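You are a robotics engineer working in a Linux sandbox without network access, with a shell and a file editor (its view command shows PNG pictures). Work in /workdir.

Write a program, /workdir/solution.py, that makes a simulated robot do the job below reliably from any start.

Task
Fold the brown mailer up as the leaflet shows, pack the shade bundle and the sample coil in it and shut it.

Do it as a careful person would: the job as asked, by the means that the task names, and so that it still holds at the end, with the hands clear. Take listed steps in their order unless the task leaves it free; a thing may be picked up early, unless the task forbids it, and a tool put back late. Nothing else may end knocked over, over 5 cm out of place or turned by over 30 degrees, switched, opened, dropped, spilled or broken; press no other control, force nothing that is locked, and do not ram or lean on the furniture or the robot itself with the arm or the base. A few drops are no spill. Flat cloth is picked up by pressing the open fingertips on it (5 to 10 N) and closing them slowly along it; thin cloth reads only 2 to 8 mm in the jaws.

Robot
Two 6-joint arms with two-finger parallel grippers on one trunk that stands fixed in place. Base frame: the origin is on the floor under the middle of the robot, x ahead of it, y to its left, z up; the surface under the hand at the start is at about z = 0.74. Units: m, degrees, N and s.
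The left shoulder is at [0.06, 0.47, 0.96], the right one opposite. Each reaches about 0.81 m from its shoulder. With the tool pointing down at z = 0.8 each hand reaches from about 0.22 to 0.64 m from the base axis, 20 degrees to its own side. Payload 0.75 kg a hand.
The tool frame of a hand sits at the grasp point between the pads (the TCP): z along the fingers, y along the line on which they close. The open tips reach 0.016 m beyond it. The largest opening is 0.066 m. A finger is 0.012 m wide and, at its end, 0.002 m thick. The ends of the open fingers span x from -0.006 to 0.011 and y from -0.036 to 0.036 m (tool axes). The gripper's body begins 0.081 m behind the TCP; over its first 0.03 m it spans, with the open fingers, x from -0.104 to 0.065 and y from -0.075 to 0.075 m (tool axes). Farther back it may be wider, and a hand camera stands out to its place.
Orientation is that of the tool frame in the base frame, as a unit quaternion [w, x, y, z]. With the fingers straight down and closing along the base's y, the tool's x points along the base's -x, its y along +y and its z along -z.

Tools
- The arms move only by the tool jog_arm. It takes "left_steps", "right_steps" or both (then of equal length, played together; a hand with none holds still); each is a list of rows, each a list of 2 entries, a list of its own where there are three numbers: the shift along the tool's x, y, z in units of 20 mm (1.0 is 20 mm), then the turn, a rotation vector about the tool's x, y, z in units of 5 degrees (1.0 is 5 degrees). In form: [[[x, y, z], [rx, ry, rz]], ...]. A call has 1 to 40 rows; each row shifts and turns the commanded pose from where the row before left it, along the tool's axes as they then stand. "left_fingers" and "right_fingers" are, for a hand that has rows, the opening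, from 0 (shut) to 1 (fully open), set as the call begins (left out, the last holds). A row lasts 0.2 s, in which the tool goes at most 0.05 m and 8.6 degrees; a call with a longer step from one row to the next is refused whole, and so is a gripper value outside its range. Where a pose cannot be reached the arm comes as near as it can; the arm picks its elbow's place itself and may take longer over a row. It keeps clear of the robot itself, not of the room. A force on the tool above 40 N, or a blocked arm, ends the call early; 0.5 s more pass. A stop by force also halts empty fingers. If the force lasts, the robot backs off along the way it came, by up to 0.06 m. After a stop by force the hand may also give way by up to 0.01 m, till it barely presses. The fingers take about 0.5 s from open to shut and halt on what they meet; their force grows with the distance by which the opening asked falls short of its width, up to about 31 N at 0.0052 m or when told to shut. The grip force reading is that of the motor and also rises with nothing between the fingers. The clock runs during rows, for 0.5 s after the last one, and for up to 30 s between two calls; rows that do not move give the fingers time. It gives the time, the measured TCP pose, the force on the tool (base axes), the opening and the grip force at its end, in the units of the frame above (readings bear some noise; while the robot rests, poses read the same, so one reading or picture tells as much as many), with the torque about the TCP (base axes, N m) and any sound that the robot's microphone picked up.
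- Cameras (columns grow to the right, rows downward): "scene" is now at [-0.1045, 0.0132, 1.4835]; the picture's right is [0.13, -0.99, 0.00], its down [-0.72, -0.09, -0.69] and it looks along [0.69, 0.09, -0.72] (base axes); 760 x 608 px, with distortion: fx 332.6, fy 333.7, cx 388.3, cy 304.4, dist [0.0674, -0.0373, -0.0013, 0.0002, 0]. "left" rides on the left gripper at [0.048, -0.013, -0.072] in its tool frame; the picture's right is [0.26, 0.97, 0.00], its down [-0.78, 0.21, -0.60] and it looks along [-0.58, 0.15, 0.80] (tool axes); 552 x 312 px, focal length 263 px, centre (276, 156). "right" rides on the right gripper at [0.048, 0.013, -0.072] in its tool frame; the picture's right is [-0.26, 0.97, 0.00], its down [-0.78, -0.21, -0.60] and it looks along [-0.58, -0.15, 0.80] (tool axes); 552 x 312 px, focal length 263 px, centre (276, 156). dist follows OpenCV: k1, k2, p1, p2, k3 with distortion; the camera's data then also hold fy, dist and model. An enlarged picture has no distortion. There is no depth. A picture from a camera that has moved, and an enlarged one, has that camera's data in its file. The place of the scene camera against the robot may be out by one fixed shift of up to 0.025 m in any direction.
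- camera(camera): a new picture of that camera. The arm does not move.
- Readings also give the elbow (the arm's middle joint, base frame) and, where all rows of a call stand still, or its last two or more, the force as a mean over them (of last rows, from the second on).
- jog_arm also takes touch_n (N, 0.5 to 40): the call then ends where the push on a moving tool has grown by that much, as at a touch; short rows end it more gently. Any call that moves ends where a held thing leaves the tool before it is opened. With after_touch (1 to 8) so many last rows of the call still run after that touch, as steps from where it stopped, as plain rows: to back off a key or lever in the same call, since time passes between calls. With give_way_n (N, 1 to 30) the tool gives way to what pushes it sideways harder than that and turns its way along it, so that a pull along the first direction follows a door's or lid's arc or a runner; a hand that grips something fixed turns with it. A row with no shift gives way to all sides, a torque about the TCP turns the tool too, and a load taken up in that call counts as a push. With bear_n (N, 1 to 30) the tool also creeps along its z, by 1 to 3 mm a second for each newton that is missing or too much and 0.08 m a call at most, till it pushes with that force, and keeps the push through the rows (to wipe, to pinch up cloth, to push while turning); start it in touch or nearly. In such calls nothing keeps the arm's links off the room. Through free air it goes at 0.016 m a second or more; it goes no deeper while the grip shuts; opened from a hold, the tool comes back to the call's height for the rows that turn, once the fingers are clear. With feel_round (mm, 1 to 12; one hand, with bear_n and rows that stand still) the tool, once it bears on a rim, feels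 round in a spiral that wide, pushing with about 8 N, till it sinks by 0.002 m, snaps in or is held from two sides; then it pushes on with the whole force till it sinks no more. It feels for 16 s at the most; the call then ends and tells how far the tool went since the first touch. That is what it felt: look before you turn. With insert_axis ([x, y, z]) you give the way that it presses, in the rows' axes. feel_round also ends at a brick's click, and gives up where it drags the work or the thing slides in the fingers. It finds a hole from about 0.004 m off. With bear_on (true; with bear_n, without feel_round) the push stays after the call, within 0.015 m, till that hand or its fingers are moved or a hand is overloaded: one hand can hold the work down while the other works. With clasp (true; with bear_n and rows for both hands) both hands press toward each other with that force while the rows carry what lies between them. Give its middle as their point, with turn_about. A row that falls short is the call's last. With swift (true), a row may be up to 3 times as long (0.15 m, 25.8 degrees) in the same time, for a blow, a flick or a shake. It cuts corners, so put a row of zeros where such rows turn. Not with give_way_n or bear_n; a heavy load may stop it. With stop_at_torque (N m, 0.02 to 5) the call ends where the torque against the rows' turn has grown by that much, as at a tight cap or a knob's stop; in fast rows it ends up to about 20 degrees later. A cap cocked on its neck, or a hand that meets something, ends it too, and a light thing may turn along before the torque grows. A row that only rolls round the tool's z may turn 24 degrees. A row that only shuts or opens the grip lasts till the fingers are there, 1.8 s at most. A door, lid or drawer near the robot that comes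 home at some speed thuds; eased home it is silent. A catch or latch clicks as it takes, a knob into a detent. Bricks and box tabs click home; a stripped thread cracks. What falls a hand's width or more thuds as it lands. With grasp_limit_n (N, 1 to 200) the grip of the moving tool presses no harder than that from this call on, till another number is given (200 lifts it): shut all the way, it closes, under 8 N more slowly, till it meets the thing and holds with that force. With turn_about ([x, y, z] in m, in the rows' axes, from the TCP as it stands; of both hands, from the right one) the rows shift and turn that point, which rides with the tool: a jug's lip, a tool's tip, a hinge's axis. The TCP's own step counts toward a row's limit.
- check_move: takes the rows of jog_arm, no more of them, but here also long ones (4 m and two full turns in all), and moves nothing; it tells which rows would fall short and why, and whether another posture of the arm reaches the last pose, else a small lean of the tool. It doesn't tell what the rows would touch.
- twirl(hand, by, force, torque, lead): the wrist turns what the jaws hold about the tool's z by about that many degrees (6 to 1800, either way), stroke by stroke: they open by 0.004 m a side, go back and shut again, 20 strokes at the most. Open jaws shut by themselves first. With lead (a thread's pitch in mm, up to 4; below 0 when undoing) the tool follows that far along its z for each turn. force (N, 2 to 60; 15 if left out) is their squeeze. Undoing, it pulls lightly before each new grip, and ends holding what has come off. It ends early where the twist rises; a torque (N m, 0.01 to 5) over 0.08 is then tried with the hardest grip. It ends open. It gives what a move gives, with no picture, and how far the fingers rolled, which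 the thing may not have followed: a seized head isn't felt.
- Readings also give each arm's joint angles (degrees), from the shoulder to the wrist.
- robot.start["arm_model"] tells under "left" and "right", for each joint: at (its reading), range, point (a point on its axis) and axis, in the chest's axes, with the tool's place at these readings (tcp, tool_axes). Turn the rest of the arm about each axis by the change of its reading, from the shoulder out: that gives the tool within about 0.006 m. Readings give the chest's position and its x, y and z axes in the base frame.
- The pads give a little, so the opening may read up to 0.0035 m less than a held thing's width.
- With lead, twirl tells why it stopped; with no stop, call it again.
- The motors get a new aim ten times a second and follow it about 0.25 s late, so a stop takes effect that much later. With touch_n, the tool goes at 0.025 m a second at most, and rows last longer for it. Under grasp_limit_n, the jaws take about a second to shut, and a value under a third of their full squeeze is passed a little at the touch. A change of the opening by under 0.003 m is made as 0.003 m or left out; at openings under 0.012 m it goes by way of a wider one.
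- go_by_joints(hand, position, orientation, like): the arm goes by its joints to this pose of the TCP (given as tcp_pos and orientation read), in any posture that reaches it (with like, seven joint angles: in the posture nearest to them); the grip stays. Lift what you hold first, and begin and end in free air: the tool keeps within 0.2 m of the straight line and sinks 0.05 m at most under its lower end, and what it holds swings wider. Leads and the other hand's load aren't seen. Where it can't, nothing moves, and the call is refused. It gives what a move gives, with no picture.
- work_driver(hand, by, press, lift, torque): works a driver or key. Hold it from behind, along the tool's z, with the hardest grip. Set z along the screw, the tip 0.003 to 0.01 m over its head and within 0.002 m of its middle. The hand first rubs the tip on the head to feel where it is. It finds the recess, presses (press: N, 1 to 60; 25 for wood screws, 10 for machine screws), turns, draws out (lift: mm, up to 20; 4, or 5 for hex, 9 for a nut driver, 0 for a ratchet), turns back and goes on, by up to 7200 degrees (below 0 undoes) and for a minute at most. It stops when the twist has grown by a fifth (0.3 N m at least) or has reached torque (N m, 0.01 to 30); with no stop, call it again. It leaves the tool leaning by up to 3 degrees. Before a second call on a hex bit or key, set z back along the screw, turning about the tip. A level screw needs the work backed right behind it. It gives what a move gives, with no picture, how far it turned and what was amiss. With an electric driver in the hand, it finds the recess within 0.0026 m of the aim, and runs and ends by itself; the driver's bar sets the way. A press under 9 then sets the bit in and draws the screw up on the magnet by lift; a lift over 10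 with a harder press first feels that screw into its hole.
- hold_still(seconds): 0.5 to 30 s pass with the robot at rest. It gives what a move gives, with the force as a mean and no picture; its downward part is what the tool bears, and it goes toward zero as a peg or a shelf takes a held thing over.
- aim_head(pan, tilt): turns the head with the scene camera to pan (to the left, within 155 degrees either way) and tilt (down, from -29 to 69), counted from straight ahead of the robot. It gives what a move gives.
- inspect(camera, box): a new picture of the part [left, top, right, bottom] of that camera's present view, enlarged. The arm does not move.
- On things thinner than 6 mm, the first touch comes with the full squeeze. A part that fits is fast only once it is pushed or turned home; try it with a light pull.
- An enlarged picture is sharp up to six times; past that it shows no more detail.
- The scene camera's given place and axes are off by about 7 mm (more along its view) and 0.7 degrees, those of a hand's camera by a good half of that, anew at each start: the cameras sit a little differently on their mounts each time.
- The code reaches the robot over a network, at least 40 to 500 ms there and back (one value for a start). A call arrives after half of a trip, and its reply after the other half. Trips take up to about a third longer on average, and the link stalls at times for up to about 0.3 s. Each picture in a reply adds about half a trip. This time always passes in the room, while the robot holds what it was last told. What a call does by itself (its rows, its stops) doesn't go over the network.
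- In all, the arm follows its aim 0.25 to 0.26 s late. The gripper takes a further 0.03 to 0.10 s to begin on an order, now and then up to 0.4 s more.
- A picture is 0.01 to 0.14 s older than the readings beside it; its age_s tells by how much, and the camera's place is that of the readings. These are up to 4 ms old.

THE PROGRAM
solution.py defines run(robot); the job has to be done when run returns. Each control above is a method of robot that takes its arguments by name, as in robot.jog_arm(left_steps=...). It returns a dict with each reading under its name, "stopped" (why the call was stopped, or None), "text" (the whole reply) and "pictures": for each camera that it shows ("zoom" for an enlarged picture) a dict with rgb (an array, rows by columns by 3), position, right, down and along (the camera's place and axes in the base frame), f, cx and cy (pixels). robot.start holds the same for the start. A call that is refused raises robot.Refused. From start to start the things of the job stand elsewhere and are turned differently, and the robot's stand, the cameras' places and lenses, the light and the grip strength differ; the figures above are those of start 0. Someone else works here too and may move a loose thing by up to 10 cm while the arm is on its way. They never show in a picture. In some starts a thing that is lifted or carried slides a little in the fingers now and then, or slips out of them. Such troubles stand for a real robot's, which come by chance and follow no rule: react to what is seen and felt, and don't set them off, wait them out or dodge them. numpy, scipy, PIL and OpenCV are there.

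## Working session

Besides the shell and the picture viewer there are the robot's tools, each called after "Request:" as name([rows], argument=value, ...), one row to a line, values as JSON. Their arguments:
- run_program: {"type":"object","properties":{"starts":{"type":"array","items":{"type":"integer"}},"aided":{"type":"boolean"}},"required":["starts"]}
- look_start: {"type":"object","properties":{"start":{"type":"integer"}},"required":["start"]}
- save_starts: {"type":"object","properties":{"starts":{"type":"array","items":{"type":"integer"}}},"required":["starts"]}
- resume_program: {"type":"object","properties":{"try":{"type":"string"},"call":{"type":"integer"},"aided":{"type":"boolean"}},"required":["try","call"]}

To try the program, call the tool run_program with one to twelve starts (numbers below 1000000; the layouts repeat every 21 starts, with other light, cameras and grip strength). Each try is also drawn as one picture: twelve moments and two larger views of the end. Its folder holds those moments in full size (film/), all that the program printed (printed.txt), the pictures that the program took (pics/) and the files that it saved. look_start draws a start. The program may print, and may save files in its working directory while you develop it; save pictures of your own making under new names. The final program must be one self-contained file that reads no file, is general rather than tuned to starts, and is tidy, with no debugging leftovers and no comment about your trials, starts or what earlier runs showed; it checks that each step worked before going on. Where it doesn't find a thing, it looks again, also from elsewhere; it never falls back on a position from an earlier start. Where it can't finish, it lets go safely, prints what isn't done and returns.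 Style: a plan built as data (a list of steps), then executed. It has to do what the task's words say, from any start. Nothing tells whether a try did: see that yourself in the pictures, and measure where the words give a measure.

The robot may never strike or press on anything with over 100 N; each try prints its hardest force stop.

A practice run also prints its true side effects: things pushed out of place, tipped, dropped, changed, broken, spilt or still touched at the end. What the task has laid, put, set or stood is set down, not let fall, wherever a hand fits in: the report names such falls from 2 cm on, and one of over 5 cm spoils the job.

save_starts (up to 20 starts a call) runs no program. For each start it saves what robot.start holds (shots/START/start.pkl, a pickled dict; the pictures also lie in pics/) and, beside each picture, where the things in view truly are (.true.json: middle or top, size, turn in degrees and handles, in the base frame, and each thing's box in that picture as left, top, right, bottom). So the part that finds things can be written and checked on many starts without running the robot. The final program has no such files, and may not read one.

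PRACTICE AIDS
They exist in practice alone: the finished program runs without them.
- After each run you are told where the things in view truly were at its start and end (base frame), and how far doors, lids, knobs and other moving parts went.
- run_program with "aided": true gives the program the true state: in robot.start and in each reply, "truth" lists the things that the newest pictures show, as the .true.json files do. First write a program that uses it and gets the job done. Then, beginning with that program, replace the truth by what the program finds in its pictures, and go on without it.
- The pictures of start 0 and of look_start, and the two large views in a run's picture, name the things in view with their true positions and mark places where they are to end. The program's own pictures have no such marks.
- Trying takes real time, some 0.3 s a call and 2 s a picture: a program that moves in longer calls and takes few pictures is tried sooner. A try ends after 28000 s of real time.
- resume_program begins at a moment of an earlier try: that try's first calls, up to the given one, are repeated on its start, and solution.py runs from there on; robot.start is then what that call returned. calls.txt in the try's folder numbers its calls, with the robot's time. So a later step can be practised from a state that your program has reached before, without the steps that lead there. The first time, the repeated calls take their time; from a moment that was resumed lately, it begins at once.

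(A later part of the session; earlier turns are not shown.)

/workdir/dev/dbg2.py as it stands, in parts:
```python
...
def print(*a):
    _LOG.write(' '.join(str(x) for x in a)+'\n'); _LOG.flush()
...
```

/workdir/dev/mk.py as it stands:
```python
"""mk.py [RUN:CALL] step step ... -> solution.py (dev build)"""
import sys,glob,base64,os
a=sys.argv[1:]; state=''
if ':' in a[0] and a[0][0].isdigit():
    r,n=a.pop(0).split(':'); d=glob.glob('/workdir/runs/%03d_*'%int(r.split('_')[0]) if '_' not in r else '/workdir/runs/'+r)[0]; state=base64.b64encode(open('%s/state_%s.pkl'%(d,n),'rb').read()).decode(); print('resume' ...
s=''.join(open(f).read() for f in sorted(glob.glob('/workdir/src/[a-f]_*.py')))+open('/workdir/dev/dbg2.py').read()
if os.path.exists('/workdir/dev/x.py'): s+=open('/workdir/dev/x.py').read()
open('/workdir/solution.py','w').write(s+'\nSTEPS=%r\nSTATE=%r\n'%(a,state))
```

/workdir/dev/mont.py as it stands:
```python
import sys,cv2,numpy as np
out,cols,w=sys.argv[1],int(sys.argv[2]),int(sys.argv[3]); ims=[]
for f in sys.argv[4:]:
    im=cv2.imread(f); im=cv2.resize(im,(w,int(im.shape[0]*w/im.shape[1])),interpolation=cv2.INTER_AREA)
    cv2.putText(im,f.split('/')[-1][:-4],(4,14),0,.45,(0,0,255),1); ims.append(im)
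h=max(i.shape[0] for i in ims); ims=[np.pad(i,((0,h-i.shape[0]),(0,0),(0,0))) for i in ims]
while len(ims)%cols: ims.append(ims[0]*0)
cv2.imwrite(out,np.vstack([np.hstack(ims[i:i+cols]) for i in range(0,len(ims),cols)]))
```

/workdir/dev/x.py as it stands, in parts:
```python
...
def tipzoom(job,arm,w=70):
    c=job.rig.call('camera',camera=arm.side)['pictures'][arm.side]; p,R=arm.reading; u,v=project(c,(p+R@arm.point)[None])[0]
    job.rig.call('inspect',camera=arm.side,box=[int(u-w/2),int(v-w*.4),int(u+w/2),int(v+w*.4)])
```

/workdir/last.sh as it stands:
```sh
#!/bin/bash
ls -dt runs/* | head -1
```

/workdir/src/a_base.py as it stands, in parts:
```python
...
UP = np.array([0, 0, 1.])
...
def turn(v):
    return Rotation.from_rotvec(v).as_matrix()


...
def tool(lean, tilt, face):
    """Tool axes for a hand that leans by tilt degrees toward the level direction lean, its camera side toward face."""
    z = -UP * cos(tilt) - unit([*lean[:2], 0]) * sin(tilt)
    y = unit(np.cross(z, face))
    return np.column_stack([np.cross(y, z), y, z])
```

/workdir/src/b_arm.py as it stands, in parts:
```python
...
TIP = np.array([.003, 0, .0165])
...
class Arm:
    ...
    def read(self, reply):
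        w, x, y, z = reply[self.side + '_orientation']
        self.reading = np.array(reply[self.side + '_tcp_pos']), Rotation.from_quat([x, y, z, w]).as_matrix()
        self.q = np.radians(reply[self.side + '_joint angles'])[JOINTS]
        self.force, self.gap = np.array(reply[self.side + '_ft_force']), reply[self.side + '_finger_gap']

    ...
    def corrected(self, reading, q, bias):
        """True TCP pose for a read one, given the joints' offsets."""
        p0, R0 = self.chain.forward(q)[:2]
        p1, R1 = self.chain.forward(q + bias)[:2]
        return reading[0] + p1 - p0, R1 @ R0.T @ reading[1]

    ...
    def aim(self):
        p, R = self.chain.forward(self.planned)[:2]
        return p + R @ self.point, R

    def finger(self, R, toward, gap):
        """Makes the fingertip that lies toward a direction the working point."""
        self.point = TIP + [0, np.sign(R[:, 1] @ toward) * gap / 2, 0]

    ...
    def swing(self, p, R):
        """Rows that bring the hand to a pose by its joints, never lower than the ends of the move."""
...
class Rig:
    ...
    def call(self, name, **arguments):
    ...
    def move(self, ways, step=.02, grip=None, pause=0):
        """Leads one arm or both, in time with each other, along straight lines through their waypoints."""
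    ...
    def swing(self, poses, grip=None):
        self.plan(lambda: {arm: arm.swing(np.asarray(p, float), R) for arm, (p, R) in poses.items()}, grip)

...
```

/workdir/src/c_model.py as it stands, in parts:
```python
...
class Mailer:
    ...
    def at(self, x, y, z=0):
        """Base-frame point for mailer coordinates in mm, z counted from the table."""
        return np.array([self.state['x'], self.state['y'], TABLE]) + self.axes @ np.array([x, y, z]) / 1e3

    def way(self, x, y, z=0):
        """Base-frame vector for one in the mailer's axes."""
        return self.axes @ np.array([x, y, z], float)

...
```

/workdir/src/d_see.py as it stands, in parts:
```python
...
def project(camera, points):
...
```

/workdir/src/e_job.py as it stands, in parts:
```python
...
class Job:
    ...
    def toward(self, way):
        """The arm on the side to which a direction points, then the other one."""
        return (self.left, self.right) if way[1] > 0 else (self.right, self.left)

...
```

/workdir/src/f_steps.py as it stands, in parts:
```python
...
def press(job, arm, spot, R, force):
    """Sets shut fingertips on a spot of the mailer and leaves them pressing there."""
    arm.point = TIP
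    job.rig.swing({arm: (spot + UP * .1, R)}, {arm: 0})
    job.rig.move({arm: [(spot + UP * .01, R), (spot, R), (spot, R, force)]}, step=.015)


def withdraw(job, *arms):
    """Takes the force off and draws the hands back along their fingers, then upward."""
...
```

View /tmp/m.png

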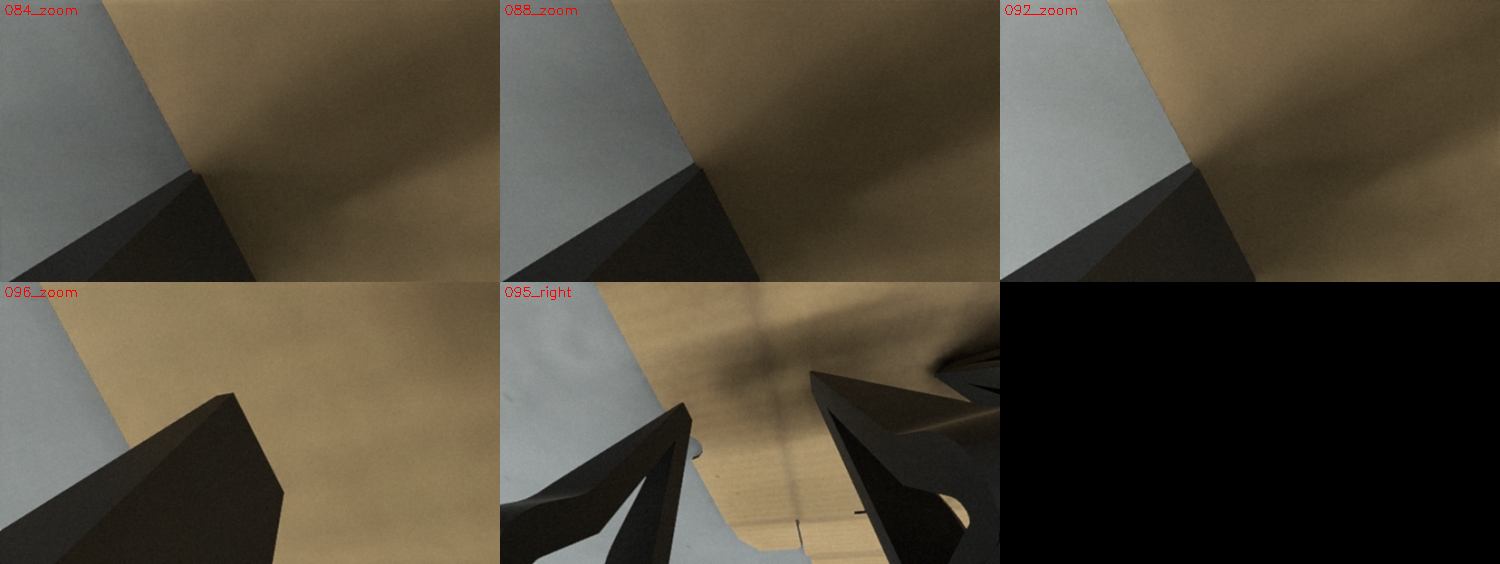

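```bash
cd /workdir; cat >> dev/x.py <<'EOF'
def zprobe(job,tilt=5,x=-25,gap=.055,seq=((8,0,0),(8,4,0),(8,8,0),(8,12,0),(8,4,0),(3,4,2),(0,4,3),(0,4,6),(0,4,10),(0,8,10),(0,12,14),(0,2,10)),pics=()):
    m=job.mailer=job.rig.true or job.mailer; holder,arm=job.toward(m.way(0,1)); x*=holder.sign; out=m.way(0,-1); r=.0572; hinge=m.at(x,-51.5,0)
    R=tool(out,tilt,m.way(-holder.sign,0)); arm.finger(R,out,gap); e=hinge+out*r
    job.rig.swing({arm:(e+out*.012+UP*.03,R)},{arm:gap/.066})
    job.rig.move({arm:[(e+out*.01+UP*.01,R)]})
    for i,(d,down,pre) in enumerate(seq):
        job.rig.move({arm:[(e+out*d/1e3,R,-UP*down-out*pre)]},step=.008)
        m=job.rig.true; t=(arm.tip-m.at(0,-51.5))@m.axes*1e3; Rt=arm.corrected(arm.reading,arm.q,arm.bias)[1]
        print(d,down,pre,'-> %.2f z %.2f'%(-t[1],t[2]),(arm.force@m.axes).round(),'roll %.1f tilt %.1f'%(np.degrees(np.arcsin(Rt[2,0])),np.degrees(np.arcsin(Rt[2,1]))))
        if i in pics: tipzoom(job,arm,50)
    job.rig.move({arm:[(arm.aim[0]+out*.03+UP*.02,arm.aim[1])]})
EOF
python3 dev/mk.py 35:57 'zprobe(job,pics=(3,6,8,10,11))'
```

```text
resume runs/035_start2 57
```

Request:
resume_program(try="runs/035_start2", call=57, aided=true)

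```text
start 2: the program ran to its end; ended at 186 s after 25 calls; force stops 0; side effects: mailer is still touched; picture: runs/041_start2/film.png
truly, at the start (base frame, m): brown mailer middle [0.341, -0.035, 0.741], turned -90.0 degrees; shade bundle middle [0.622, -0.321, 0.748], turned -50.0 degrees; brown mailer inside top [0.345, -0.035, 0.743], turned -90.0 degrees; sample coil middle [0.448, 0.323, 0.749], turned 30.0 degrees; brown mailer right inner wall middle [0.342, -0.223, 0.741], turned to -0.0 degrees (shut 90.0, open 0.0); brown mailer right wall top middle [0.342, -0.191, 0.741], turned to -0.0 degrees (shut 90.0, open 0.0); brown mailer right outer wall middle [0.342, -0.158, 0.741], turned to -0.0 degrees (shut 90.0, open 0.0); brown mailer right back ear middle [0.421, -0.147, 0.741], turned to 0.0 degrees (shut 90.0, open 0.0); brown mailer left wall top middle [0.341, 0.121, 0.741], turned to -0.0 degrees (shut 90.0, open 0.0); brown mailer right front ear middle [0.262, -0.147, 0.741], turned to -0.0 degrees (shut 90.0, open 0.0); brown mailer left inner wall middle [0.341, 0.153, 0.741], turned to -0.0 degrees (shut 90.0, open 0.0); brown mailer left outer wall middle [0.341, 0.088, 0.741], turned to -0.0 degrees (shut 90.0, open 0.0); brown mailer left front ear middle [0.262, 0.077, 0.741], turned to -0.0 degrees (shut 90.0, open 0.0); brown mailer left back ear middle [0.421, 0.078, 0.741], turned to 0.0 degrees (shut 90.0, open 0.0); brown mailer right lid wing middle [0.502, -0.138, 0.741], turned to 0.0 degrees (shut 90.0, open 0.0); brown mailer back wall middle [0.423, -0.035, 0.741], turned to -0.0 degrees (shut 90.0, open 0.0)
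truly, at the end (base frame, m): brown mailer middle [0.356, -0.045, 0.741], turned -4.0 degrees; shade bundle middle [0.622, -0.321, 0.748], turned -50.0 degrees; brown mailer inside top [0.357, -0.041, 0.743], turned -4.0 degrees; sample coil middle [0.448, 0.323, 0.749], turned 30.0 degrees; brown mailer front wall middle [0.351, -0.126, 0.742], turned to 0.9 degrees (shut 90.0, open 0.0); brown mailer back wall middle [0.362, 0.036, 0.741], turned to 0.0 degrees (shut 90.0, open 0.0); brown mailer left back ear middle [0.25, 0.042, 0.742], turned to 0.1 degrees (shut 90.0, open 0.0); brown mailer left front ear middle [0.239, -0.117, 0.742], turned to 0.1 degrees (shut 90.0, open 0.0); brown mailer left outer wall middle [0.234, -0.037, 0.742], turned to 0.0 degrees (shut 90.0, open 0.0); brown mailer lid middle [0.368, 0.115, 0.742], turned to 0.0 degrees (shut 90.0, open 0.0); brown mailer left wall top middle [0.201, -0.034, 0.742], turned to -0.0 degrees (shut 90.0, open 0.0); brown mailer right front ear middle [0.463, -0.133, 0.742], turned to 0.1 degrees (shut 90.0, open 0.0); brown mailer right back ear middle [0.474, 0.026, 0.742], turned to 0.1 degrees (shut 90.0, open 0.0); brown mailer left lid wing middle [0.265, 0.122, 0.742], turned to 0.1 degrees (shut 90.0, open 0.0); brown mailer right outer wall middle [0.479, -0.054, 0.741], turned to 0.0 degrees (shut 90.0, open 0.0); brown mailer left inner wall middle [0.169, -0.032, 0.742], turned to -0.0 degrees (shut 90.0, open 0.0)
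truly, parts that move: brown mailer right inner wall turns from 90 (shut) to 0 (open) degrees: -0 at the start, -0 to -0 on the way, -0 at the end; brown mailer right wall top turns from 90 (shut) to 0 (open) degrees: -0 at the start, -0 to -0 on the way, -0 at the end; brown mailer right outer wall turns from 90 (shut) to 0 (open) degrees: -0 at the start, -0 to -0 on the way, 0 at the end; brown mailer right back ear turns from 90 (shut) to 0 (open) degrees: 0 at the start, 0 to 0.1 on the way, 0.1 at the end; brown mailer left wall top turns from 90 (shut) to 0 (open) degrees: -0 at the start, -0 to -0 on the way, -0 at the end; brown mailer right front ear turns from 90 (shut) to 0 (open) degrees: -0 at the start, -0 to 0.1 on the way, 0.1 at the end; brown mailer left inner wall turns from 90 (shut) to 0 (open) degrees: -0 at the start, -0 to -0 on the way, -0 at the end; brown mailer left outer wall turns from 90 (shut) to 0 (open) degrees: -0 at the start, -0 to -0 on the way, 0 at the end
```

```bash
cd /workdir; cat $(./last.sh)/log.txt;  python3 dev/mont.py /tmp/m.png 3 500 $(ls $(./last.sh)/pics/*zoom.png | tail -5) $(ls $(./last.sh)/pics/*right.png | tail -1)
```

```text
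== zprobe(job,pics=(3,6,8,10,11))
8 0 0 -> 66.95 z -0.66 [-3. -4.  2.] roll 0.0 tilt 5.0
8 4 0 -> 66.42 z -0.97 [2. 1. 9.] roll -0.1 tilt 5.0
8 8 0 -> 66.49 z -1.06 [2. 2. 9.] roll -0.1 tilt 5.0
8 12 0 -> 66.64 z -1.01 [1. 0. 7.] roll -0.1 tilt 4.9
8 4 0 -> 66.80 z -0.69 [-1. -1. -1.] roll 0.1 tilt 4.9
3 4 2 -> 60.90 z -1.02 [-2. -6.  4.] roll 0.0 tilt 5.1
0 4 3 -> 59.59 z -1.02 [ -4. -10.   5.] roll 0.3 tilt 4.8
0 4 6 -> 56.80 z -0.99 [-2. -7.  4.] roll 0.1 tilt 4.9
0 4 10 -> 56.01 z -0.60 [-1. -9.  2.] roll -0.0 tilt 4.9
0 8 10 -> 56.97 z -0.76 [ 2. -9. 11.] roll 0.0 tilt 5.0
0 12 14 -> 56.76 z -0.77 [ -3. -16.  13.] roll -0.1 tilt 5.0
0 2 10 -> 57.13 z -0.50 [ -3. -11.  -3.] roll -0.0 tilt 4.9
   saved 82
```

View /tmp/m.png

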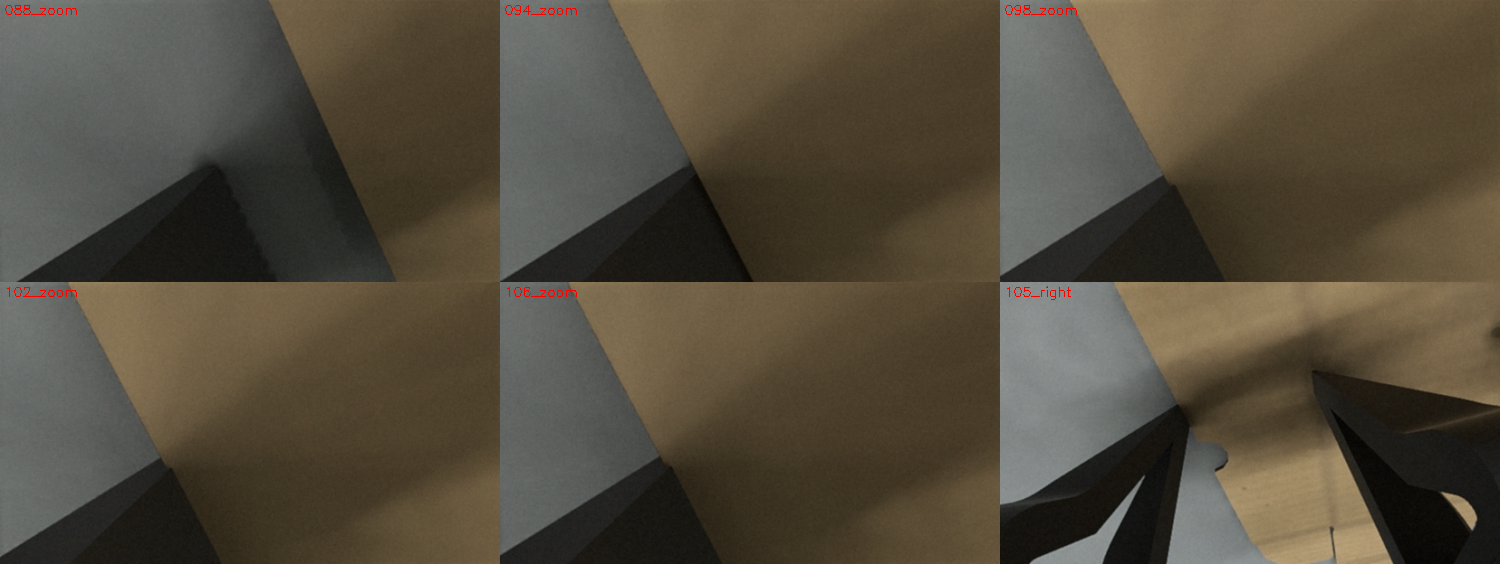

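```bash
cd /workdir; cat dev/hand.py; sed -n 1,40p dev/e3.py | cut -c1-220; cat dev/e4.py | cut -c1-220
```

```text
def hand_boxes(g):
    B=[((-22,20),(-77,77),(-105,-79)),((46,66),(-24,24),(-97,-75)),((-113,-35),(-27,27),(-145,-103)),((-35,33),(-20,20),(-172,-105)),((-28,28),(-28,28),(-235,-172))]
    for s in(-1,1):
        for z0,z1,x0,x1,t in((6,16.5,-4,9,5),(-8,6,-9,12,11),(-32,-8,-16,16,19),(-80,-32,-28,23,26)): B.append(((x0,x1),tuple(sorted((s*g/2,s*(g/2+t)))),(z0,z1)))
    return np.array(B,float)/1e3
def hand_points(g):
    B=hand_boxes(g); k=np.array([(a,b,c) for a in(0,.5,1) for b in(0,.25,.5,.75,1) for c in(0,1)])
    return np.vstack([b[:,0]+k*(b[:,1]-b[:,0]) for b in B])
def boxdist(P,B):
    d=np.maximum(B[None,:,:,0]-P[:,None],P[:,None]-B[None,:,:,1]); return (np.linalg.norm(np.maximum(d,0),axis=2)+np.minimum(d.max(2),0)).min()
def clearances(H):
    """H: [(p,R,gap)]*2 -> dict of mm"""
    W=[hand_points(g)@R.T+p for p,R,g in H]; o={}
    for i,s in enumerate('LR'):
        o['table'+s]=W[i][:150,2].min()-.74; o['slab'+s]=boxdist(W[i],np.array([[(-1,.17),(-1,1),(.775,.84)]])); o['leaf'+s]=.6-W[i][:,0].max()
    o['hands']=min(boxdist((W[i]-H[1-i][0])@H[1-i][1],hand_boxes(H[1-i][2])) for i in(0,1))
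    return {k:v*1e3 for k,v in o.items()}
def run(robot):
    g=Rig(robot); c,M=mframe(robot.start); W=lambda x,y,z:c+M@np.array([x,y,z])/1e3
    X,Y,Z=M.T; h='right'; x0=-30
    g.grip(left=0,right=1); a=g.arm['right']; a.use((.004,-a.gap/2,.016)); print(a.gap)
    RL=lean(Y,42,Y); RR=lean(-Y,8,Y)
    g.jump('left',W(x0,40,60),RL); g.jump('right',W(x0,-130,60),RR)
    g.call('aim_head',pan=-5,tilt=55)
    g.scene=g.call('camera',camera='scene')['pictures']['scene']
    hold(g,'left',W(x0,35,3),RL,-Z*22-Y*4)
    pre,tan=14,5
    c,M=mframe(g.last); X,Y,Z=M.T; d=-Y; r=.0585
    e=W(x0,-110,0)
    g.move(right=[(e+d*.016+Z*.02,RR),(e+d*.012+Z*.008,RR)]); say(g,'above',h)
    g.move(right=[(e+d*.008+Z*.001,RR),(e+d*.008+Z*.001,RR,-Z*5)]); say(g,'down',h); e[2]=a.tip[2]
    for x,f,fz in ((4,3,4),(0,4,4),(0,8,3),(0,pre,2)):
        g.move(**{h:[(e+d*x/1e3,RR,-d*f-Z*fz)]}); say(g,'in',h)
    for ts,p in (((10,20),14),((30,),15)):
        way=[]
        for t in np.radians(ts):
            u=d*np.cos(t)+Z*np.sin(t); n=-d*np.sin(t)+Z*np.cos(t); way.append((e-d*r+r*u,RR,-u*p+n*tan))
        g.move(step=.02,right=way); say(g,'up',h)
    if now(g,'front wall')<5: return
    g.move(right=[(a.tip+d*.02,RR)]); say(g,'rel',h); a.trim[:]=0
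    g.grip(right=.4); a.use((.004,-a.gap/2,.016)); R2=lean(-Y,20,Y)
    c,M=mframe(g.last); e=W(x0,-110,2)
    g.move(right=[(e+d*.016+Z*.02,R2),(e+d*.008+Z*.006,R2),(e+d*.003,R2),(e-d*.002,R2,-d*6)]); say(g,'under',h)
    for ts,p in (((10,20),8),((30,40),7),((50,60),4)):
        way=[]
        for t in np.radians(ts):
            u=d*np.cos(t)+Z*np.sin(t); n=-d*np.sin(t)+Z*np.cos(t); way.append((e-d*r+(r-.002-t*.012)*u-n*.004,R2,-u*p+n*tan))
        g.move(step=.02,right=way); say(g,'up',h)
    R2=lean(-Y,15,Y); z=35
    for t in (60,75,90,105,120,135):
        y=-51.5-z/np.tan(np.radians(t))-2
        g.move(step=.01,right=[(W(x0,y,z),R2,Y*8)]); say(g,'push %d'%t,h)
        g.move(step=.01,right=[(W(x0,y-30,z-8),R2)]); say(g,'rel',h)
        if t==120: zoom(g,W(0,-30,0),140)
    g.call('hold_still',seconds=10); say(g,'wait',h)
    g.call('hold_still',seconds=30); say(g,'wait',h)
    g.call('aim_head',pan=150,tilt=0); g.call('camera',camera='scene')
def run(robot):
    g=Rig(robot)
    g.grip(left=1,right=1)
    R=frame((0,0,-1),(0,-1,0))
    g.jump('left',(.36,.2,.93),R); g.call('camera',camera='left')
    g.jump('left',(.42,.15,.85),frame((-.35,0,-1),(0,-1,0))); g.call('camera',camera='left')
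    g.jump('left',(.25,.25,.92),frame((0,-.4,-1),(1,0,0))); g.call('camera',camera='left')
    g.jump('left',(.25,.25,.92),frame((0,-.4,-1),(-1,0,0))); g.call('camera',camera='left')
    g.call('aim_head',pan=0,tilt=69); g.call('camera',camera='scene')
```

```bash
cd /workdir; cat >> src/c_model.py <<'EOF'
class Crease:
    """A crease on the table: a point of it, and the level direction in which its panel lies when flat."""

    def __init__(self, point, out):
        self.point, self.out = point, out

    def turned(self, angle):
        return turn(np.cross(self.out, UP) * np.radians(angle))

    def way(self, angle, along, across):
        """Vector with parts along the panel and across it, inward, when the panel stands at angle."""
        return self.turned(angle) @ (self.out * along + UP * across)

    def at(self, angle, along, across=0):
        return self.point + self.way(angle, along, across) / 1e3


EOF
cat >> src/f_steps.py <<'EOF'
def pry(job, arm, crease, length, face, top=40):
    """Presses a finger pad against a flat panel's edge and lifts it by friction until its crease takes a set."""
    R, out = tool(crease.out, 5, face), crease.out
    arm.finger(R, out, .055)
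    job.rig.swing({arm: (crease.at(0, length + 12, 40), R)}, {arm: .055 / .066})
    job.rig.move({arm: [(crease.at(0, length + 10, 10), R), (crease.at(0, length + 8), R), (crease.at(0, length + 8), R, -6 * UP),
                        (crease.at(0, length), R, -5 * UP - 6 * out), (crease.at(0, length), R, -7 * UP - 12 * out)]}, .008, pause=2)
    lift = [(crease.at(t, length), crease.turned(max(0, t - 4)) @ R, crease.way(t, -11, 4)) for t in range(5, top + 1, 5)]
    job.rig.move({arm: lift}, .004)
    held = np.linalg.norm(arm.tip - crease.point) > (length - 5) / 1e3
    job.rig.move({arm: [(arm.aim[0], arm.aim[1]), (crease.at(top, length + 25), R)]})
    return held


def raise_front(job):
    m = job.mailer
    holder, worker = job.toward(m.way(0, 1))
    near = -25 * holder.sign
    press(job, holder, m.at(near, 20, 3), tool(m.way(0, 1), 42, m.way(0, -1)), m.way(0, -5, -22))
    crease = Crease(m.at(near, -51.5), m.way(0, -1))
    print(pry(job, worker, crease, 57.2, m.way(near, 0)))
    R = tool(crease.out, 35, m.way(near, 0))
    worker.point = TIP
    job.rig.move({worker: [(crease.at(0, 75, 25), R), (crease.at(0, 70, 3), R)]}, grip={worker: 0})
    job.rig.move({worker: [(crease.at(3, 52), R), (crease.at(30, 48), R, crease.way(30, 0, 2)), (crease.at(60, 48), R, crease.way(60, 0, 4)),
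                           (crease.at(90, 45), R, crease.way(90, 0, 6)), (crease.at(115, 47), R, crease.way(115, 0, 8)), (crease.at(137, 48, -2), R, crease.way(137, 0, 10))]}, .01, pause=2)
    job.rig.move({worker: [(crease.at(115, 47), R), (crease.at(60, 70), R), (crease.at(60, 110), R)]})
    withdraw(job, holder)


def raise_back(job):
    m = job.mailer
    worker, holder = job.toward(m.way(0, 1))
    near = -25 * worker.sign
    press(job, holder, m.at(0, -15, 3), tool(m.way(0, -1), 22, m.way(0, 1)), m.way(0, 5, -22))
    print(pry(job, worker, Crease(m.at(0, 210), m.way(0, 1)), 53.5, m.way(near, 0)))
    crease = Crease(m.at(0, 51.5), m.way(0, 1))
    R = tool(crease.out, 42, m.way(near, 0))
    worker.point = TIP
    job.rig.move({worker: [(m.at(0, 282, 25), R), (m.at(0, 277, 3), R)]}, grip={worker: 0})
    job.rig.move({worker: [(m.at(0, 257, 4), R), (m.at(0, 240, 35), R), (m.at(0, 200, 55), R), (m.at(0, 130, 55), R), (crease.at(60, 50), R, crease.way(60, 0, 3)),
                           (crease.at(90, 45), R, crease.way(90, 0, 6)), (crease.at(115, 47), R, crease.way(115, 0, 8)), (crease.at(137, 48, -2), R, crease.way(137, 0, 12))]}, .012, pause=2)
    job.rig.move({worker: [(crease.at(115, 47), R), (crease.at(50, 60), R), (m.at(0, 190, 60), R)]})
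    withdraw(job, holder)


EOF
cat > dev/x.py <<'EOF'
def tipzoom(job,arm,w=70):
    c=job.rig.call('camera',camera=arm.side)['pictures'][arm.side]; p,R=arm.reading; u,v=project(c,(p+R@arm.point)[None])[0]
    job.rig.call('inspect',camera=arm.side,box=[int(u-w/2),int(v-w*.4),int(u+w/2),int(v+w*.4)])
def look(job): job.look()
def park(job): job.park()
EOF
python3 dev/mk.py begin calibrate 'assume(job,x=.36,y=-.045,yaw=0)' raise_front raise_back && python3 dev/fake.py 2
```

```text
== begin
    
   saved 4
== calibrate
cal 1 [0. 0.] [array([0., 0., 0., 0., 0., 0.]), array([0., 0., 0., 0., 0., 0.])]
    
   saved 30
== assume(job,x=.36,y=-.045,yaw=0)
    
   saved 30
== raise_front
True
    J5l=25@32 hands=-5@36 lim2r=16@35 tableL=14@32
   saved 40
== raise_back
True
    hands=27@48 lim2l=23@45 tableL=22@47
   saved 50
```

```bash
cd /workdir; sed -i 's/crease.turned(max(0, t - 4)) @ R/crease.turned(np.clip(t - 4, 0, top - 10)) @ R/' src/f_steps.py; python3 dev/mk.py begin calibrate 'assume(job,x=.36,y=-.045,yaw=0)' raise_front raise_back && python3 dev/fake.py 2 | tail -8; python3 dev/mk.py 35:55 'raise_front!' look 'raise_back!' park look
```

```text
== raise_front
True
    J5l=25@32 hands=-5@36 lim2r=21@35 tableL=14@32
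   saved 40
== raise_back
True
    hands=27@48 tableL=22@47
   saved 50
resume runs/035_start2 55
```

Request:
resume_program(try="runs/035_start2", call=55, aided=true)

```text
start 2: the program ran to its end; ended at 231 s after 23 calls; force stops 0; side effects: none; picture: runs/042_start2/film.png
truly, at the start (base frame, m): brown mailer middle [0.341, -0.035, 0.741], turned -90.0 degrees; shade bundle middle [0.622, -0.321, 0.748], turned -50.0 degrees; brown mailer inside top [0.345, -0.035, 0.743], turned -90.0 degrees; sample coil middle [0.448, 0.323, 0.749], turned 30.0 degrees; brown mailer right inner wall middle [0.342, -0.223, 0.741], turned to -0.0 degrees (shut 90.0, open 0.0); brown mailer right wall top middle [0.342, -0.191, 0.741], turned to -0.0 degrees (shut 90.0, open 0.0); brown mailer right outer wall middle [0.342, -0.158, 0.741], turned to -0.0 degrees (shut 90.0, open 0.0); brown mailer right back ear middle [0.421, -0.147, 0.741], turned to 0.0 degrees (shut 90.0, open 0.0); brown mailer left wall top middle [0.341, 0.121, 0.741], turned to -0.0 degrees (shut 90.0, open 0.0); brown mailer right front ear middle [0.262, -0.147, 0.741], turned to -0.0 degrees (shut 90.0, open 0.0); brown mailer left inner wall middle [0.341, 0.153, 0.741], turned to -0.0 degrees (shut 90.0, open 0.0); brown mailer left outer wall middle [0.341, 0.088, 0.741], turned to -0.0 degrees (shut 90.0, open 0.0); brown mailer left front ear middle [0.262, 0.077, 0.741], turned to -0.0 degrees (shut 90.0, open 0.0); brown mailer left back ear middle [0.421, 0.078, 0.741], turned to 0.0 degrees (shut 90.0, open 0.0); brown mailer right lid wing middle [0.502, -0.138, 0.741], turned to 0.0 degrees (shut 90.0, open 0.0); brown mailer back wall middle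 [0.423, -0.035, 0.741], turned to -0.0 degrees (shut 90.0, open 0.0)
truly, at the end (base frame, m): brown mailer middle [0.357, -0.068, 0.741], turned -9.0 degrees; shade bundle middle [0.622, -0.321, 0.748], turned -50.0 degrees; brown mailer inside top [0.357, -0.064, 0.743], turned -9.0 degrees; sample coil middle [0.448, 0.323, 0.749], turned 30.0 degrees; brown mailer front wall middle [0.347, -0.129, 0.769], turned to 70.3 degrees (shut 90.0, open 0.0); brown mailer right front ear middle [0.458, -0.146, 0.768], turned to -0.9 degrees (shut 90.0, open 0.0); brown mailer tuck flap middle [0.374, 0.041, 0.882], turned to -27.8 degrees (shut 90.0, open 0.0); brown mailer left front ear middle [0.236, -0.111, 0.768], turned to -0.9 degrees (shut 90.0, open 0.0); brown mailer left lid wing middle [0.271, 0.051, 0.809], turned to -1.4 degrees (shut 90.0, open 0.0); brown mailer lid middle [0.373, 0.035, 0.809], turned to 77.8 degrees (shut 90.0, open 0.0); brown mailer right outer wall middle [0.478, -0.087, 0.742], turned to 0.1 degrees (shut 90.0, open 0.0); brown mailer left outer wall middle [0.235, -0.049, 0.742], turned to 0.3 degrees (shut 90.0, open 0.0); brown mailer right wall top middle [0.511, -0.092, 0.742], turned to 0.0 degrees (shut 90.0, open 0.0); brown mailer right lid wing middle [0.475, 0.019, 0.809], turned to -1.4 degrees (shut 90.0, open 0.0); brown mailer left back ear middle [0.258, 0.027, 0.75], turned to 0.4 degrees (shut 90.0, open 0.0); brown mailer left wall top middle [0.203, -0.044, 0.742], turned to -0.1 degrees (shut 90.0, open 0.0)
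truly, parts that move: brown mailer right inner wall turns from 90 (shut) to 0 (open) degrees: -0 at the start, -0 to -0 on the way, 0 at the end; brown mailer right wall top turns from 90 (shut) to 0 (open) degrees: -0 at the start, -0 to 0.1 on the way, 0 at the end; brown mailer right outer wall turns from 90 (shut) to 0 (open) degrees: -0 at the start, -0 to 0.4 on the way, 0.1 at the end; brown mailer right back ear turns from 90 (shut) to 0 (open) degrees: 0 at the start, 0 to 0.4 on the way, 0.4 at the end; brown mailer left wall top turns from 90 (shut) to 0 (open) degrees: -0 at the start, -0.1 to -0 on the way, -0.1 at the end; brown mailer right front ear turns from 90 (shut) to 0 (open) degrees: -0 at the start, -4.5 to 0.1 on the way, -0.9 at the end; brown mailer left inner wall turns from 90 (shut) to 0 (open) degrees: -0 at the start, -0 to -0 on the way, -0 at the end; brown mailer left outer wall turns from 90 (shut) to 0 (open) degrees: -0 at the start, -0 to 0.9 on the way, 0.3 at the end
```

```bash
cd /workdir; cat $(./last.sh)/log.txt
```

```text
== raise_front
[56] l [-27 20 103] e[-2 0 0] F[-4 4 3] M(356,-44,-4.3) 
[57] l [-28 19 6] e[-2 -2 3] F[ 1 3 19] M(357,-45,-4.3) 
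[58] r [ -27 -122 40] e[-1 -2 0] F[-3 -5 2] M(357,-45,-4.3) 
[59] r [ -27 -108 -1] e[-1 -1 -1] F[ -4 -17 5] M(357,-45,-4.3) 
[60] r [-28 -97 34] e[-1 -3 -3] F[ -6 -22 6] M(357,-45,-4.0) F=37
[61] r [ -25 -114 52] e[ 2 -1 -1] F[ 3 4 -2] M(357,-45,-4.0) F=14
True
[62] r [ -27 -122 2] e[ 0 -1 -1] F[-2 -2 3] M(357,-45,-4.0) F=14
[63] r [-30 -18 33] e[-4 -1 -1] F[ -3 -10 7] M(357,-45,-4.0) F=137 Lfe=-4 Rfe=-4
[64] r [ -26 -106 94] e[ 0 -1 -1] F[ 2 3 -3] M(357,-45,-4.0) F=72 Lfe=-1 Rfe=-1
[65] l [-27 54 126] e[-2 -1 -2] F[-1 0 -3] M(357,-45,-4.0) F=72 Lfe=-1 Rfe=-1
   saved 65
== look
[66] look M(357,-45,-4.0) F=72 Lfe=-1 Rfe=-1
   saved 66
== raise_back
[67] r [ -1 -16 102] e[-1 -1 -1] F[-3 -5 1] M(357,-45,-4.0) F=72 Lfe=-1 Rfe=-1
[68] r [ -1 -15 4] e[-1 0 1] F[ 1 -2 17] M(357,-45,-4.0) F=71 Lfe=-1 Rfe=-1
[69] l [ 0 275 39] e[-1 -1 -1] F[ 1 -1 2] M(357,-45,-4.0) F=71 Lfe=-1 Rfe=-1
[70] l [ -2 261 0] e[-1 -2 0] F[-4 14 10] M(357,-45,-4.0) F=71 Lfe=-1 Rfe=-1
[71] l [ -1 253 32] e[-1 2 -3] F[-4 16 4] M(357,-45,-4.0) F=71 Lid=2 T=32 Lfe=-1 Rfe=-1
[72] l [ 0 270 50] e[ 0 0 -1] F[ 4 -4 -2] M(357,-45,-4.0) F=71 T=11 Lfe=-1 Rfe=-1
True
[73] l [ -1 276 4] e[-1 -1 1] F[-3 1 3] M(357,-45,-4.0) F=71 T=11 Lfe=-1 Rfe=-1
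[74] l [ 4 26 44] e[ 8 2 10] F[-3 13 14] M(359,-52,-7.4) F=70 B=41 Lid=137 T=-72 Lw=-5 Rw=-5
[75] l [-14 196 59] e[ 0 -1 -1] F[ 4 -2 -3] M(359,-52,-7.4) F=70 B=20 Lid=135 T=-28 Lw=-3 Rw=-3
[76] r [ 0 -12 134] e[ 0 -1 -2] F[ 0 1 -2] M(357,-68,-9.2) F=70 B=17 Lid=78 T=-28 Lw=-1 Rw=-1
   saved 76
== park
   saved 77
== look
[78] look M(357,-68,-9.2) F=70 B=17 Lid=78 T=-28 Lw=-1 Rw=-1
   saved 78
```

```bash
cd /workdir; python3 - <<'EOF'
s=open('src/f_steps.py').read()
s=s.replace("(m.at(0, 240, 35), R), (m.at(0, 200, 55), R), (m.at(0, 130, 55), R), (crease.at(60, 50), R, crease.way(60, 0, 3)),",
"(m.at(0, 240, 30), R), (m.at(0, 200, 40), R), (m.at(0, 150, 30), R), (m.at(0, 120, 12), R), (crease.at(15, 47), R), (crease.at(40, 44), R, crease.way(40, 0, 3)), (crease.at(65, 44), R, crease.way(65, 0, 4)),")
s=s.replace("    crease = Crease(m.at(0, 51.5), m.way(0, 1))\n","\n\ndef raise_back2(job):\n    m = job.mailer\n    worker, holder = job.toward(m.way(0, 1))\n    near = -25 * worker.sign\n    crease = Crease(m.at(0, 51.5), m.way(0, 1))\n")
open('src/f_steps.py','w').write(s)
EOF
python3 dev/mk.py 42:66 'raise_back' 'raise_back2!!' park look
```

```text
resume runs/042_start2 66
```

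Request:
resume_program(try="runs/042_start2", call=66, aided=true)

```text
start 2: the program ran to its end; ended at 245 s after 27 calls; force stops 0; side effects: none; picture: runs/043_start2/film.png
truly, at the start (base frame, m): brown mailer middle [0.341, -0.035, 0.741], turned -90.0 degrees; shade bundle middle [0.622, -0.321, 0.748], turned -50.0 degrees; brown mailer inside top [0.345, -0.035, 0.743], turned -90.0 degrees; sample coil middle [0.448, 0.323, 0.749], turned 30.0 degrees; brown mailer right inner wall middle [0.342, -0.223, 0.741], turned to -0.0 degrees (shut 90.0, open 0.0); brown mailer right wall top middle [0.342, -0.191, 0.741], turned to -0.0 degrees (shut 90.0, open 0.0); brown mailer right outer wall middle [0.342, -0.158, 0.741], turned to -0.0 degrees (shut 90.0, open 0.0); brown mailer right back ear middle [0.421, -0.147, 0.741], turned to 0.0 degrees (shut 90.0, open 0.0); brown mailer left wall top middle [0.341, 0.121, 0.741], turned to -0.0 degrees (shut 90.0, open 0.0); brown mailer right front ear middle [0.262, -0.147, 0.741], turned to -0.0 degrees (shut 90.0, open 0.0); brown mailer left inner wall middle [0.341, 0.153, 0.741], turned to -0.0 degrees (shut 90.0, open 0.0); brown mailer left outer wall middle [0.341, 0.088, 0.741], turned to -0.0 degrees (shut 90.0, open 0.0); brown mailer left front ear middle [0.262, 0.077, 0.741], turned to -0.0 degrees (shut 90.0, open 0.0); brown mailer left back ear middle [0.421, 0.078, 0.741], turned to 0.0 degrees (shut 90.0, open 0.0); brown mailer right lid wing middle [0.502, -0.138, 0.741], turned to 0.0 degrees (shut 90.0, open 0.0); brown mailer back wall middle [0.423, -0.035, 0.741], turned to -0.0 degrees (shut 90.0, open 0.0)
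truly, at the end (base frame, m): brown mailer middle [0.358, -0.047, 0.741], turned -6.0 degrees; shade bundle middle [0.622, -0.321, 0.748], turned -50.0 degrees; brown mailer inside top [0.359, -0.043, 0.743], turned -6.0 degrees; sample coil middle [0.448, 0.323, 0.749], turned 30.0 degrees; brown mailer tuck flap middle [0.38, 0.168, 0.768], turned to 77.2 degrees (shut 90.0, open 0.0); brown mailer front wall middle [0.352, -0.108, 0.769], turned to 70.4 degrees (shut 90.0, open 0.0); brown mailer left lid wing middle [0.271, 0.123, 0.742], turned to 0.1 degrees (shut 90.0, open 0.0); brown mailer lid middle [0.374, 0.113, 0.742], turned to 0.6 degrees (shut 90.0, open 0.0); brown mailer right front ear middle [0.464, -0.119, 0.768], turned to -0.9 degrees (shut 90.0, open 0.0); brown mailer left front ear middle [0.24, -0.096, 0.768], turned to -0.9 degrees (shut 90.0, open 0.0); brown mailer right lid wing middle [0.477, 0.102, 0.742], turned to 0.1 degrees (shut 90.0, open 0.0); brown mailer left back ear middle [0.254, 0.044, 0.742], turned to 0.1 degrees (shut 90.0, open 0.0); brown mailer back wall middle [0.366, 0.034, 0.741], turned to -0.0 degrees (shut 90.0, open 0.0); brown mailer right outer wall middle [0.48, -0.059, 0.742], turned to 0.1 degrees (shut 90.0, open 0.0); brown mailer left outer wall middle [0.236, -0.034, 0.742], turned to 0.2 degrees (shut 90.0, open 0.0); brown mailer right wall top middle [0.513, -0.063, 0.742], turned to 0.1 degrees (shut 90.0, open 0.0)
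truly, parts that move: brown mailer right inner wall turns from 90 (shut) to 0 (open) degrees: -0 at the start, -0 to -0 on the way, 0 at the end; brown mailer right wall top turns from 90 (shut) to 0 (open) degrees: -0 at the start, -0 to 0.1 on the way, 0.1 at the end; brown mailer right outer wall turns from 90 (shut) to 0 (open) degrees: -0 at the start, -0 to 0.1 on the way, 0.1 at the end; brown mailer right back ear turns from 90 (shut) to 0 (open) degrees: 0 at the start, 0 to 0.1 on the way, 0.1 at the end; brown mailer left wall top turns from 90 (shut) to 0 (open) degrees: -0 at the start, -0 to -0 on the way, -0 at the end; brown mailer right front ear turns from 90 (shut) to 0 (open) degrees: -0 at the start, -4.5 to 0.1 on the way, -0.9 at the end; brown mailer left inner wall turns from 90 (shut) to 0 (open) degrees: -0 at the start, -0 to -0 on the way, -0 at the end; brown mailer left outer wall turns from 90 (shut) to 0 (open) degrees: -0 at the start, -0 to 0.2 on the way, 0.2 at the end
```

```bash
cd /workdir; cat $(./last.sh)/log.txt; head -70 $(./last.sh)/calls.txt | tail -8 | cut -c1-150
```

```text
== raise_back
True
   saved 72
== raise_back2
[73] l [ 0 282 25] e[0 0 0] F[1 0 2] M(357,-45,-4.0) F=71 T=11 Lfe=-1 Rfe=-1
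[74] l [ -1 276 3] e[-1 -1 0] F[-3 2 3] M(357,-45,-4.0) F=71 T=11
[75] l [ -2 259 3] e[-2 2 -1] F[-5 4 3] M(357,-45,-4.0) F=71 T=10
[76] l [ -2 254 25] e[ 2 13 -5] F[-3 10 -3] M(357,-46,-4.9) F=70 Lid=3 T=27
[77] l [ -2 215 40] e[ 6 12 0] F[-3 9 -1] M(358,-48,-5.8) F=70 B=2 Lid=7 T=70
[78] l [ -5 154 31] e[1 1 1] F[-3 3 5] M(358,-48,-5.8) F=70 T=136
[79] l [ -6 121 14] e[-1 -1 2] F[-3 3 5] M(358,-48,-5.8) F=70 T=144
[80] l [ -5 101 11] e[-1 2 -1] F[-5 4 2] M(358,-48,-5.8) F=70 T=112
[81] l [-6 85 30] e[-2 -3 2] F[-1 2 -3] M(358,-48,-5.8) F=70 Lid=1 T=110
[82] l [-10 65 42] e[-7 -8 2] F[ 0 1 -4] M(358,-48,-5.8) F=70 T=80
[83] l [-14 43 47] e[-11 -12 2] F[-5 3 2] M(358,-48,-5.8) F=70 T=77
[84] l [-18 23 42] e[-15 -12 -1] F[-5 4 1] M(358,-48,-5.8) F=70 T=77
[85] l [-21 11 28] e[-19 -10 -6] F[-5 5 3] M(358,-48,-5.8) F=70 T=77
[86] l [-2 34 42] e[ 0 -1 -1] F[ 4 -4 -4] M(358,-48,-5.8) F=70 T=77
[87] l [-3 93 45] e[ 1 0 -1] F[ 5 -4 -4] M(358,-48,-5.8) F=70 T=77
[88] l [ -7 191 58] e[ 0 0 -2] F[ 5 -2 -4] M(358,-47,-5.8) F=70 T=77
[89] r [ 1 -12 7] e[1 1 4] F[-2 -3 -2] M(358,-47,-5.8) F=70 T=77
[90] r [ 0 -24 30] e[ 0 0 -1] F[ 3 4 -3] M(358,-47,-5.8) F=70 T=77
[91] r [ -1 -33 135] e[-1 -1 -2] F[ 0 0 -3] M(358,-47,-5.8) F=70 T=77
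   saved 91
== park
   saved 92
== look
[93] look M(358,-47,-5.8) F=70 T=77
   saved 93
63 179.5 s jog_arm
64 182.2 s jog_arm
65 185.9 s jog_arm
66 186.3 s inspect
67 190.3 s jog_arm
68 194.0 s jog_arm
69 198.1 s jog_arm
70 201.8 s jog_arm
```

```bash
cd /workdir; python3 - <<'EOF'
s=open('src/f_steps.py').read()
s=s.replace("(m.at(0, 257, 4), R), (m.at(0, 240, 30), R), (m.at(0, 200, 40), R), (m.at(0, 150, 30), R), (m.at(0, 120, 12), R), (crease.at(15, 47), R), (crease.at(40, 44), R, crease.way(40, 0, 3)),",
"(m.at(0, 257, 4), R), (crease.at(12, 200), R), (crease.at(28, 195), R), (crease.at(45, 188), R), (crease.at(65, 178), R), (m.at(0, 112, 100), R), (m.at(0, 106, 50), R), (m.at(0, 103, 18), R), (crease.at(35, 44), R, crease.way(40, 0, 2)),")
open('src/f_steps.py','w').write(s)
EOF
python3 dev/mk.py 43:72 'raise_back2!!' park look
```

```text
resume runs/043_start2 72
```

Request:
resume_program(try="runs/043_start2", call=72, aided=true)

```text
start 2: the program ran to its end; ended at 233 s after 14 calls; force stops 1, the hardest at 40 N; side effects: mailer lid is still touched; picture: runs/044_start2/film.png
truly, at the start (base frame, m): brown mailer middle [0.341, -0.035, 0.741], turned -90.0 degrees; shade bundle middle [0.622, -0.321, 0.748], turned -50.0 degrees; brown mailer inside top [0.345, -0.035, 0.743], turned -90.0 degrees; sample coil middle [0.448, 0.323, 0.749], turned 30.0 degrees; brown mailer right inner wall middle [0.342, -0.223, 0.741], turned to -0.0 degrees (shut 90.0, open 0.0); brown mailer right wall top middle [0.342, -0.191, 0.741], turned to -0.0 degrees (shut 90.0, open 0.0); brown mailer right outer wall middle [0.342, -0.158, 0.741], turned to -0.0 degrees (shut 90.0, open 0.0); brown mailer right back ear middle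 [0.421, -0.147, 0.741], turned to 0.0 degrees (shut 90.0, open 0.0); brown mailer left wall top middle [0.341, 0.121, 0.741], turned to -0.0 degrees (shut 90.0, open 0.0); brown mailer right front ear middle [0.262, -0.147, 0.741], turned to -0.0 degrees (shut 90.0, open 0.0); brown mailer left inner wall middle [0.341, 0.153, 0.741], turned to -0.0 degrees (shut 90.0, open 0.0); brown mailer left outer wall middle [0.341, 0.088, 0.741], turned to -0.0 degrees (shut 90.0, open 0.0); brown mailer left front ear middle [0.262, 0.077, 0.741], turned to -0.0 degrees (shut 90.0, open 0.0); brown mailer left back ear middle [0.421, 0.078, 0.741], turned to 0.0 degrees (shut 90.0, open 0.0); brown mailer right lid wing middle [0.502, -0.138, 0.741], turned to 0.0 degrees (shut 90.0, open 0.0); brown mailer back wall middle [0.423, -0.035, 0.741], turned to -0.0 degrees (shut 90.0, open 0.0)
truly, at the end (base frame, m): brown mailer middle [0.362, -0.065, 0.742], turned -10.0 degrees; shade bundle middle [0.622, -0.321, 0.748], turned -50.0 degrees; brown mailer inside top [0.363, -0.061, 0.743], turned -10.0 degrees; sample coil middle [0.448, 0.323, 0.749], turned 30.0 degrees; brown mailer lid middle [0.378, 0.023, 0.789], turned to 112.6 degrees (shut 90.0, open 0.0); brown mailer front wall middle [0.351, -0.125, 0.77], turned to 70.2 degrees (shut 90.0, open 0.0); brown mailer back wall middle [0.376, 0.015, 0.743], turned to 2.3 degrees (shut 90.0, open 0.0); brown mailer tuck flap middle [0.372, -0.008, 0.858], turned to -0.9 degrees (shut 90.0, open 0.0); brown mailer right lid wing middle [0.48, 0.004, 0.789], turned to 0.1 degrees (shut 90.0, open 0.0); brown mailer right back ear middle [0.487, -0.007, 0.743], turned to 0.2 degrees (shut 90.0, open 0.0); brown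 mailer left lid wing middle [0.276, 0.041, 0.789], turned to 0.1 degrees (shut 90.0, open 0.0); brown mailer right front ear middle [0.461, -0.146, 0.768], turned to -0.9 degrees (shut 90.0, open 0.0); brown mailer left front ear middle [0.24, -0.105, 0.768], turned to -0.9 degrees (shut 90.0, open 0.0); brown mailer right outer wall middle [0.483, -0.087, 0.742], turned to 0.2 degrees (shut 90.0, open 0.0); brown mailer left outer wall middle [0.241, -0.043, 0.742], turned to 0.2 degrees (shut 90.0, open 0.0); brown mailer left back ear middle [0.266, 0.033, 0.743], turned to 0.2 degrees (shut 90.0, open 0.0)
truly, parts that move: brown mailer right inner wall turns from 90 (shut) to 0 (open) degrees: -0 at the start, -0 to -0 on the way, -0 at the end; brown mailer right wall top turns from 90 (shut) to 0 (open) degrees: -0 at the start, -0 to 0.1 on the way, 0.1 at the end; brown mailer right outer wall turns from 90 (shut) to 0 (open) degrees: -0 at the start, -0 to 0.3 on the way, 0.2 at the end; brown mailer right back ear turns from 90 (shut) to 0 (open) degrees: 0 at the start, 0 to 0.2 on the way, 0.2 at the end; brown mailer left wall top turns from 90 (shut) to 0 (open) degrees: -0 at the start, -0 to -0 on the way, -0 at the end; brown mailer right front ear turns from 90 (shut) to 0 (open) degrees: -0 at the start, -1 to -0 on the way, -0.9 at the end; brown mailer left inner wall turns from 90 (shut) to 0 (open) degrees: -0 at the start, -0 to -0 on the way, -0 at the end; brown mailer left outer wall turns from 90 (shut) to 0 (open) degrees: -0 at the start, -0 to 0.9 on the way, 0.2 at the end
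```

```bash
cd /workdir; cat $(./last.sh)/log.txt
```

```text
== raise_back2
[73] l [ 0 282 25] e[0 0 0] F[1 0 3] M(357,-45,-4.0) F=71 T=11 Lfe=-1 Rfe=-1
[74] l [ -2 276 4] e[-2 -1 1] F[-3 1 3] M(357,-45,-4.0) F=71 T=11
[75] l [ -1 259 3] e[-1 2 -1] F[-4 4 3] M(357,-45,-4.0) F=71 T=10
[76] l [ -4 253 37] e[-1 5 -5] F[ 1 3 -4] M(357,-46,-4.6) F=71 B=3 Lid=5 T=19
[77] l [ -3 230 88] e[-1 5 -3] F[-4 6 -1] M(357,-46,-4.6) F=71 B=10 Lid=15 T=28
[78] l [ -1 188 131] e[ 1 3 -2] F[ 1 2 -2] M(357,-46,-4.6) F=70 B=15 Lid=33 T=25
[79] l [ -2 130 159] e[-1 3 -2] F[-6 5 0] M(357,-46,-4.6) F=70 B=18 Lid=59 T=15
[80] l [ 1 117 101] e[2 4 1] F[-3 4 4] M(357,-46,-4.6) F=70 Lid=87 T=13
[81] l [ 1 110 49] e[ 2 3 -1] F[-3 5 3] M(357,-46,-4.6) F=70 B=8 Lid=84 T=13
[82] l [ 3 113 16] e[ 4 9 -2] F[-4 9 6] M(357,-46,-4.6) F=70 B=5 Lid=80 T=13
[83] l [ 4 110 20] e[ 9 19 -5] F[-7 16 1] M(358,-49,-6.1) F=70 B=10 Lid=83 T=13
[84] l [ 9 88 42] e[15 13 2] F[ 0 9 -1] M(359,-51,-7.4) F=70 B=18 Lid=115 T=8
[85] l [ 9 85 40] e[17 26 -5] F[-11 27 10] M(360,-53,-8.0) F=70 B=18 Lid=121 T=-15
  [86] stopped in row 2 (right hand): the force on the tool passed its limit at 40 N (the readings are from after the stop); the commanded pose is now the measured one
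[86] l [10 95 36] e[22 47 -7] F[ 5 -1 0] M(362,-63,-10.8) F=70 B=3 Lid=115
r a,w in ways.items()},step,grip if i==0 else None)
                                                        ~~~~~^^^^^^^^^^^^^^^^^^^^^^^^^^^^^^^^^^^^^^^^^^^^^^^^^^^^^^^^^^^^^^^^^^^^^
  File "solution.py", line 263, in move
    self.plan(make, grip, pause)
    ~~~~~~~~~^^^^^^^^^^^^^^^^^^^
  File "solution.py", line 251, in plan
    self.play(rows, grip or {}, pause)
    ~~~~~~~~~^^^^^^^^^^^^^^^^^^^^^^^^^
  File "solution.py", line 240, in play
    raise Trouble(f'a move was stopped: {stopped}')
<run_path>.Trouble: a move was stopped: stopped in row 2 (right hand): the force on the tool passed its limit at 40 N (the readings are from after the stop); the commanded pose is now the measured one
```

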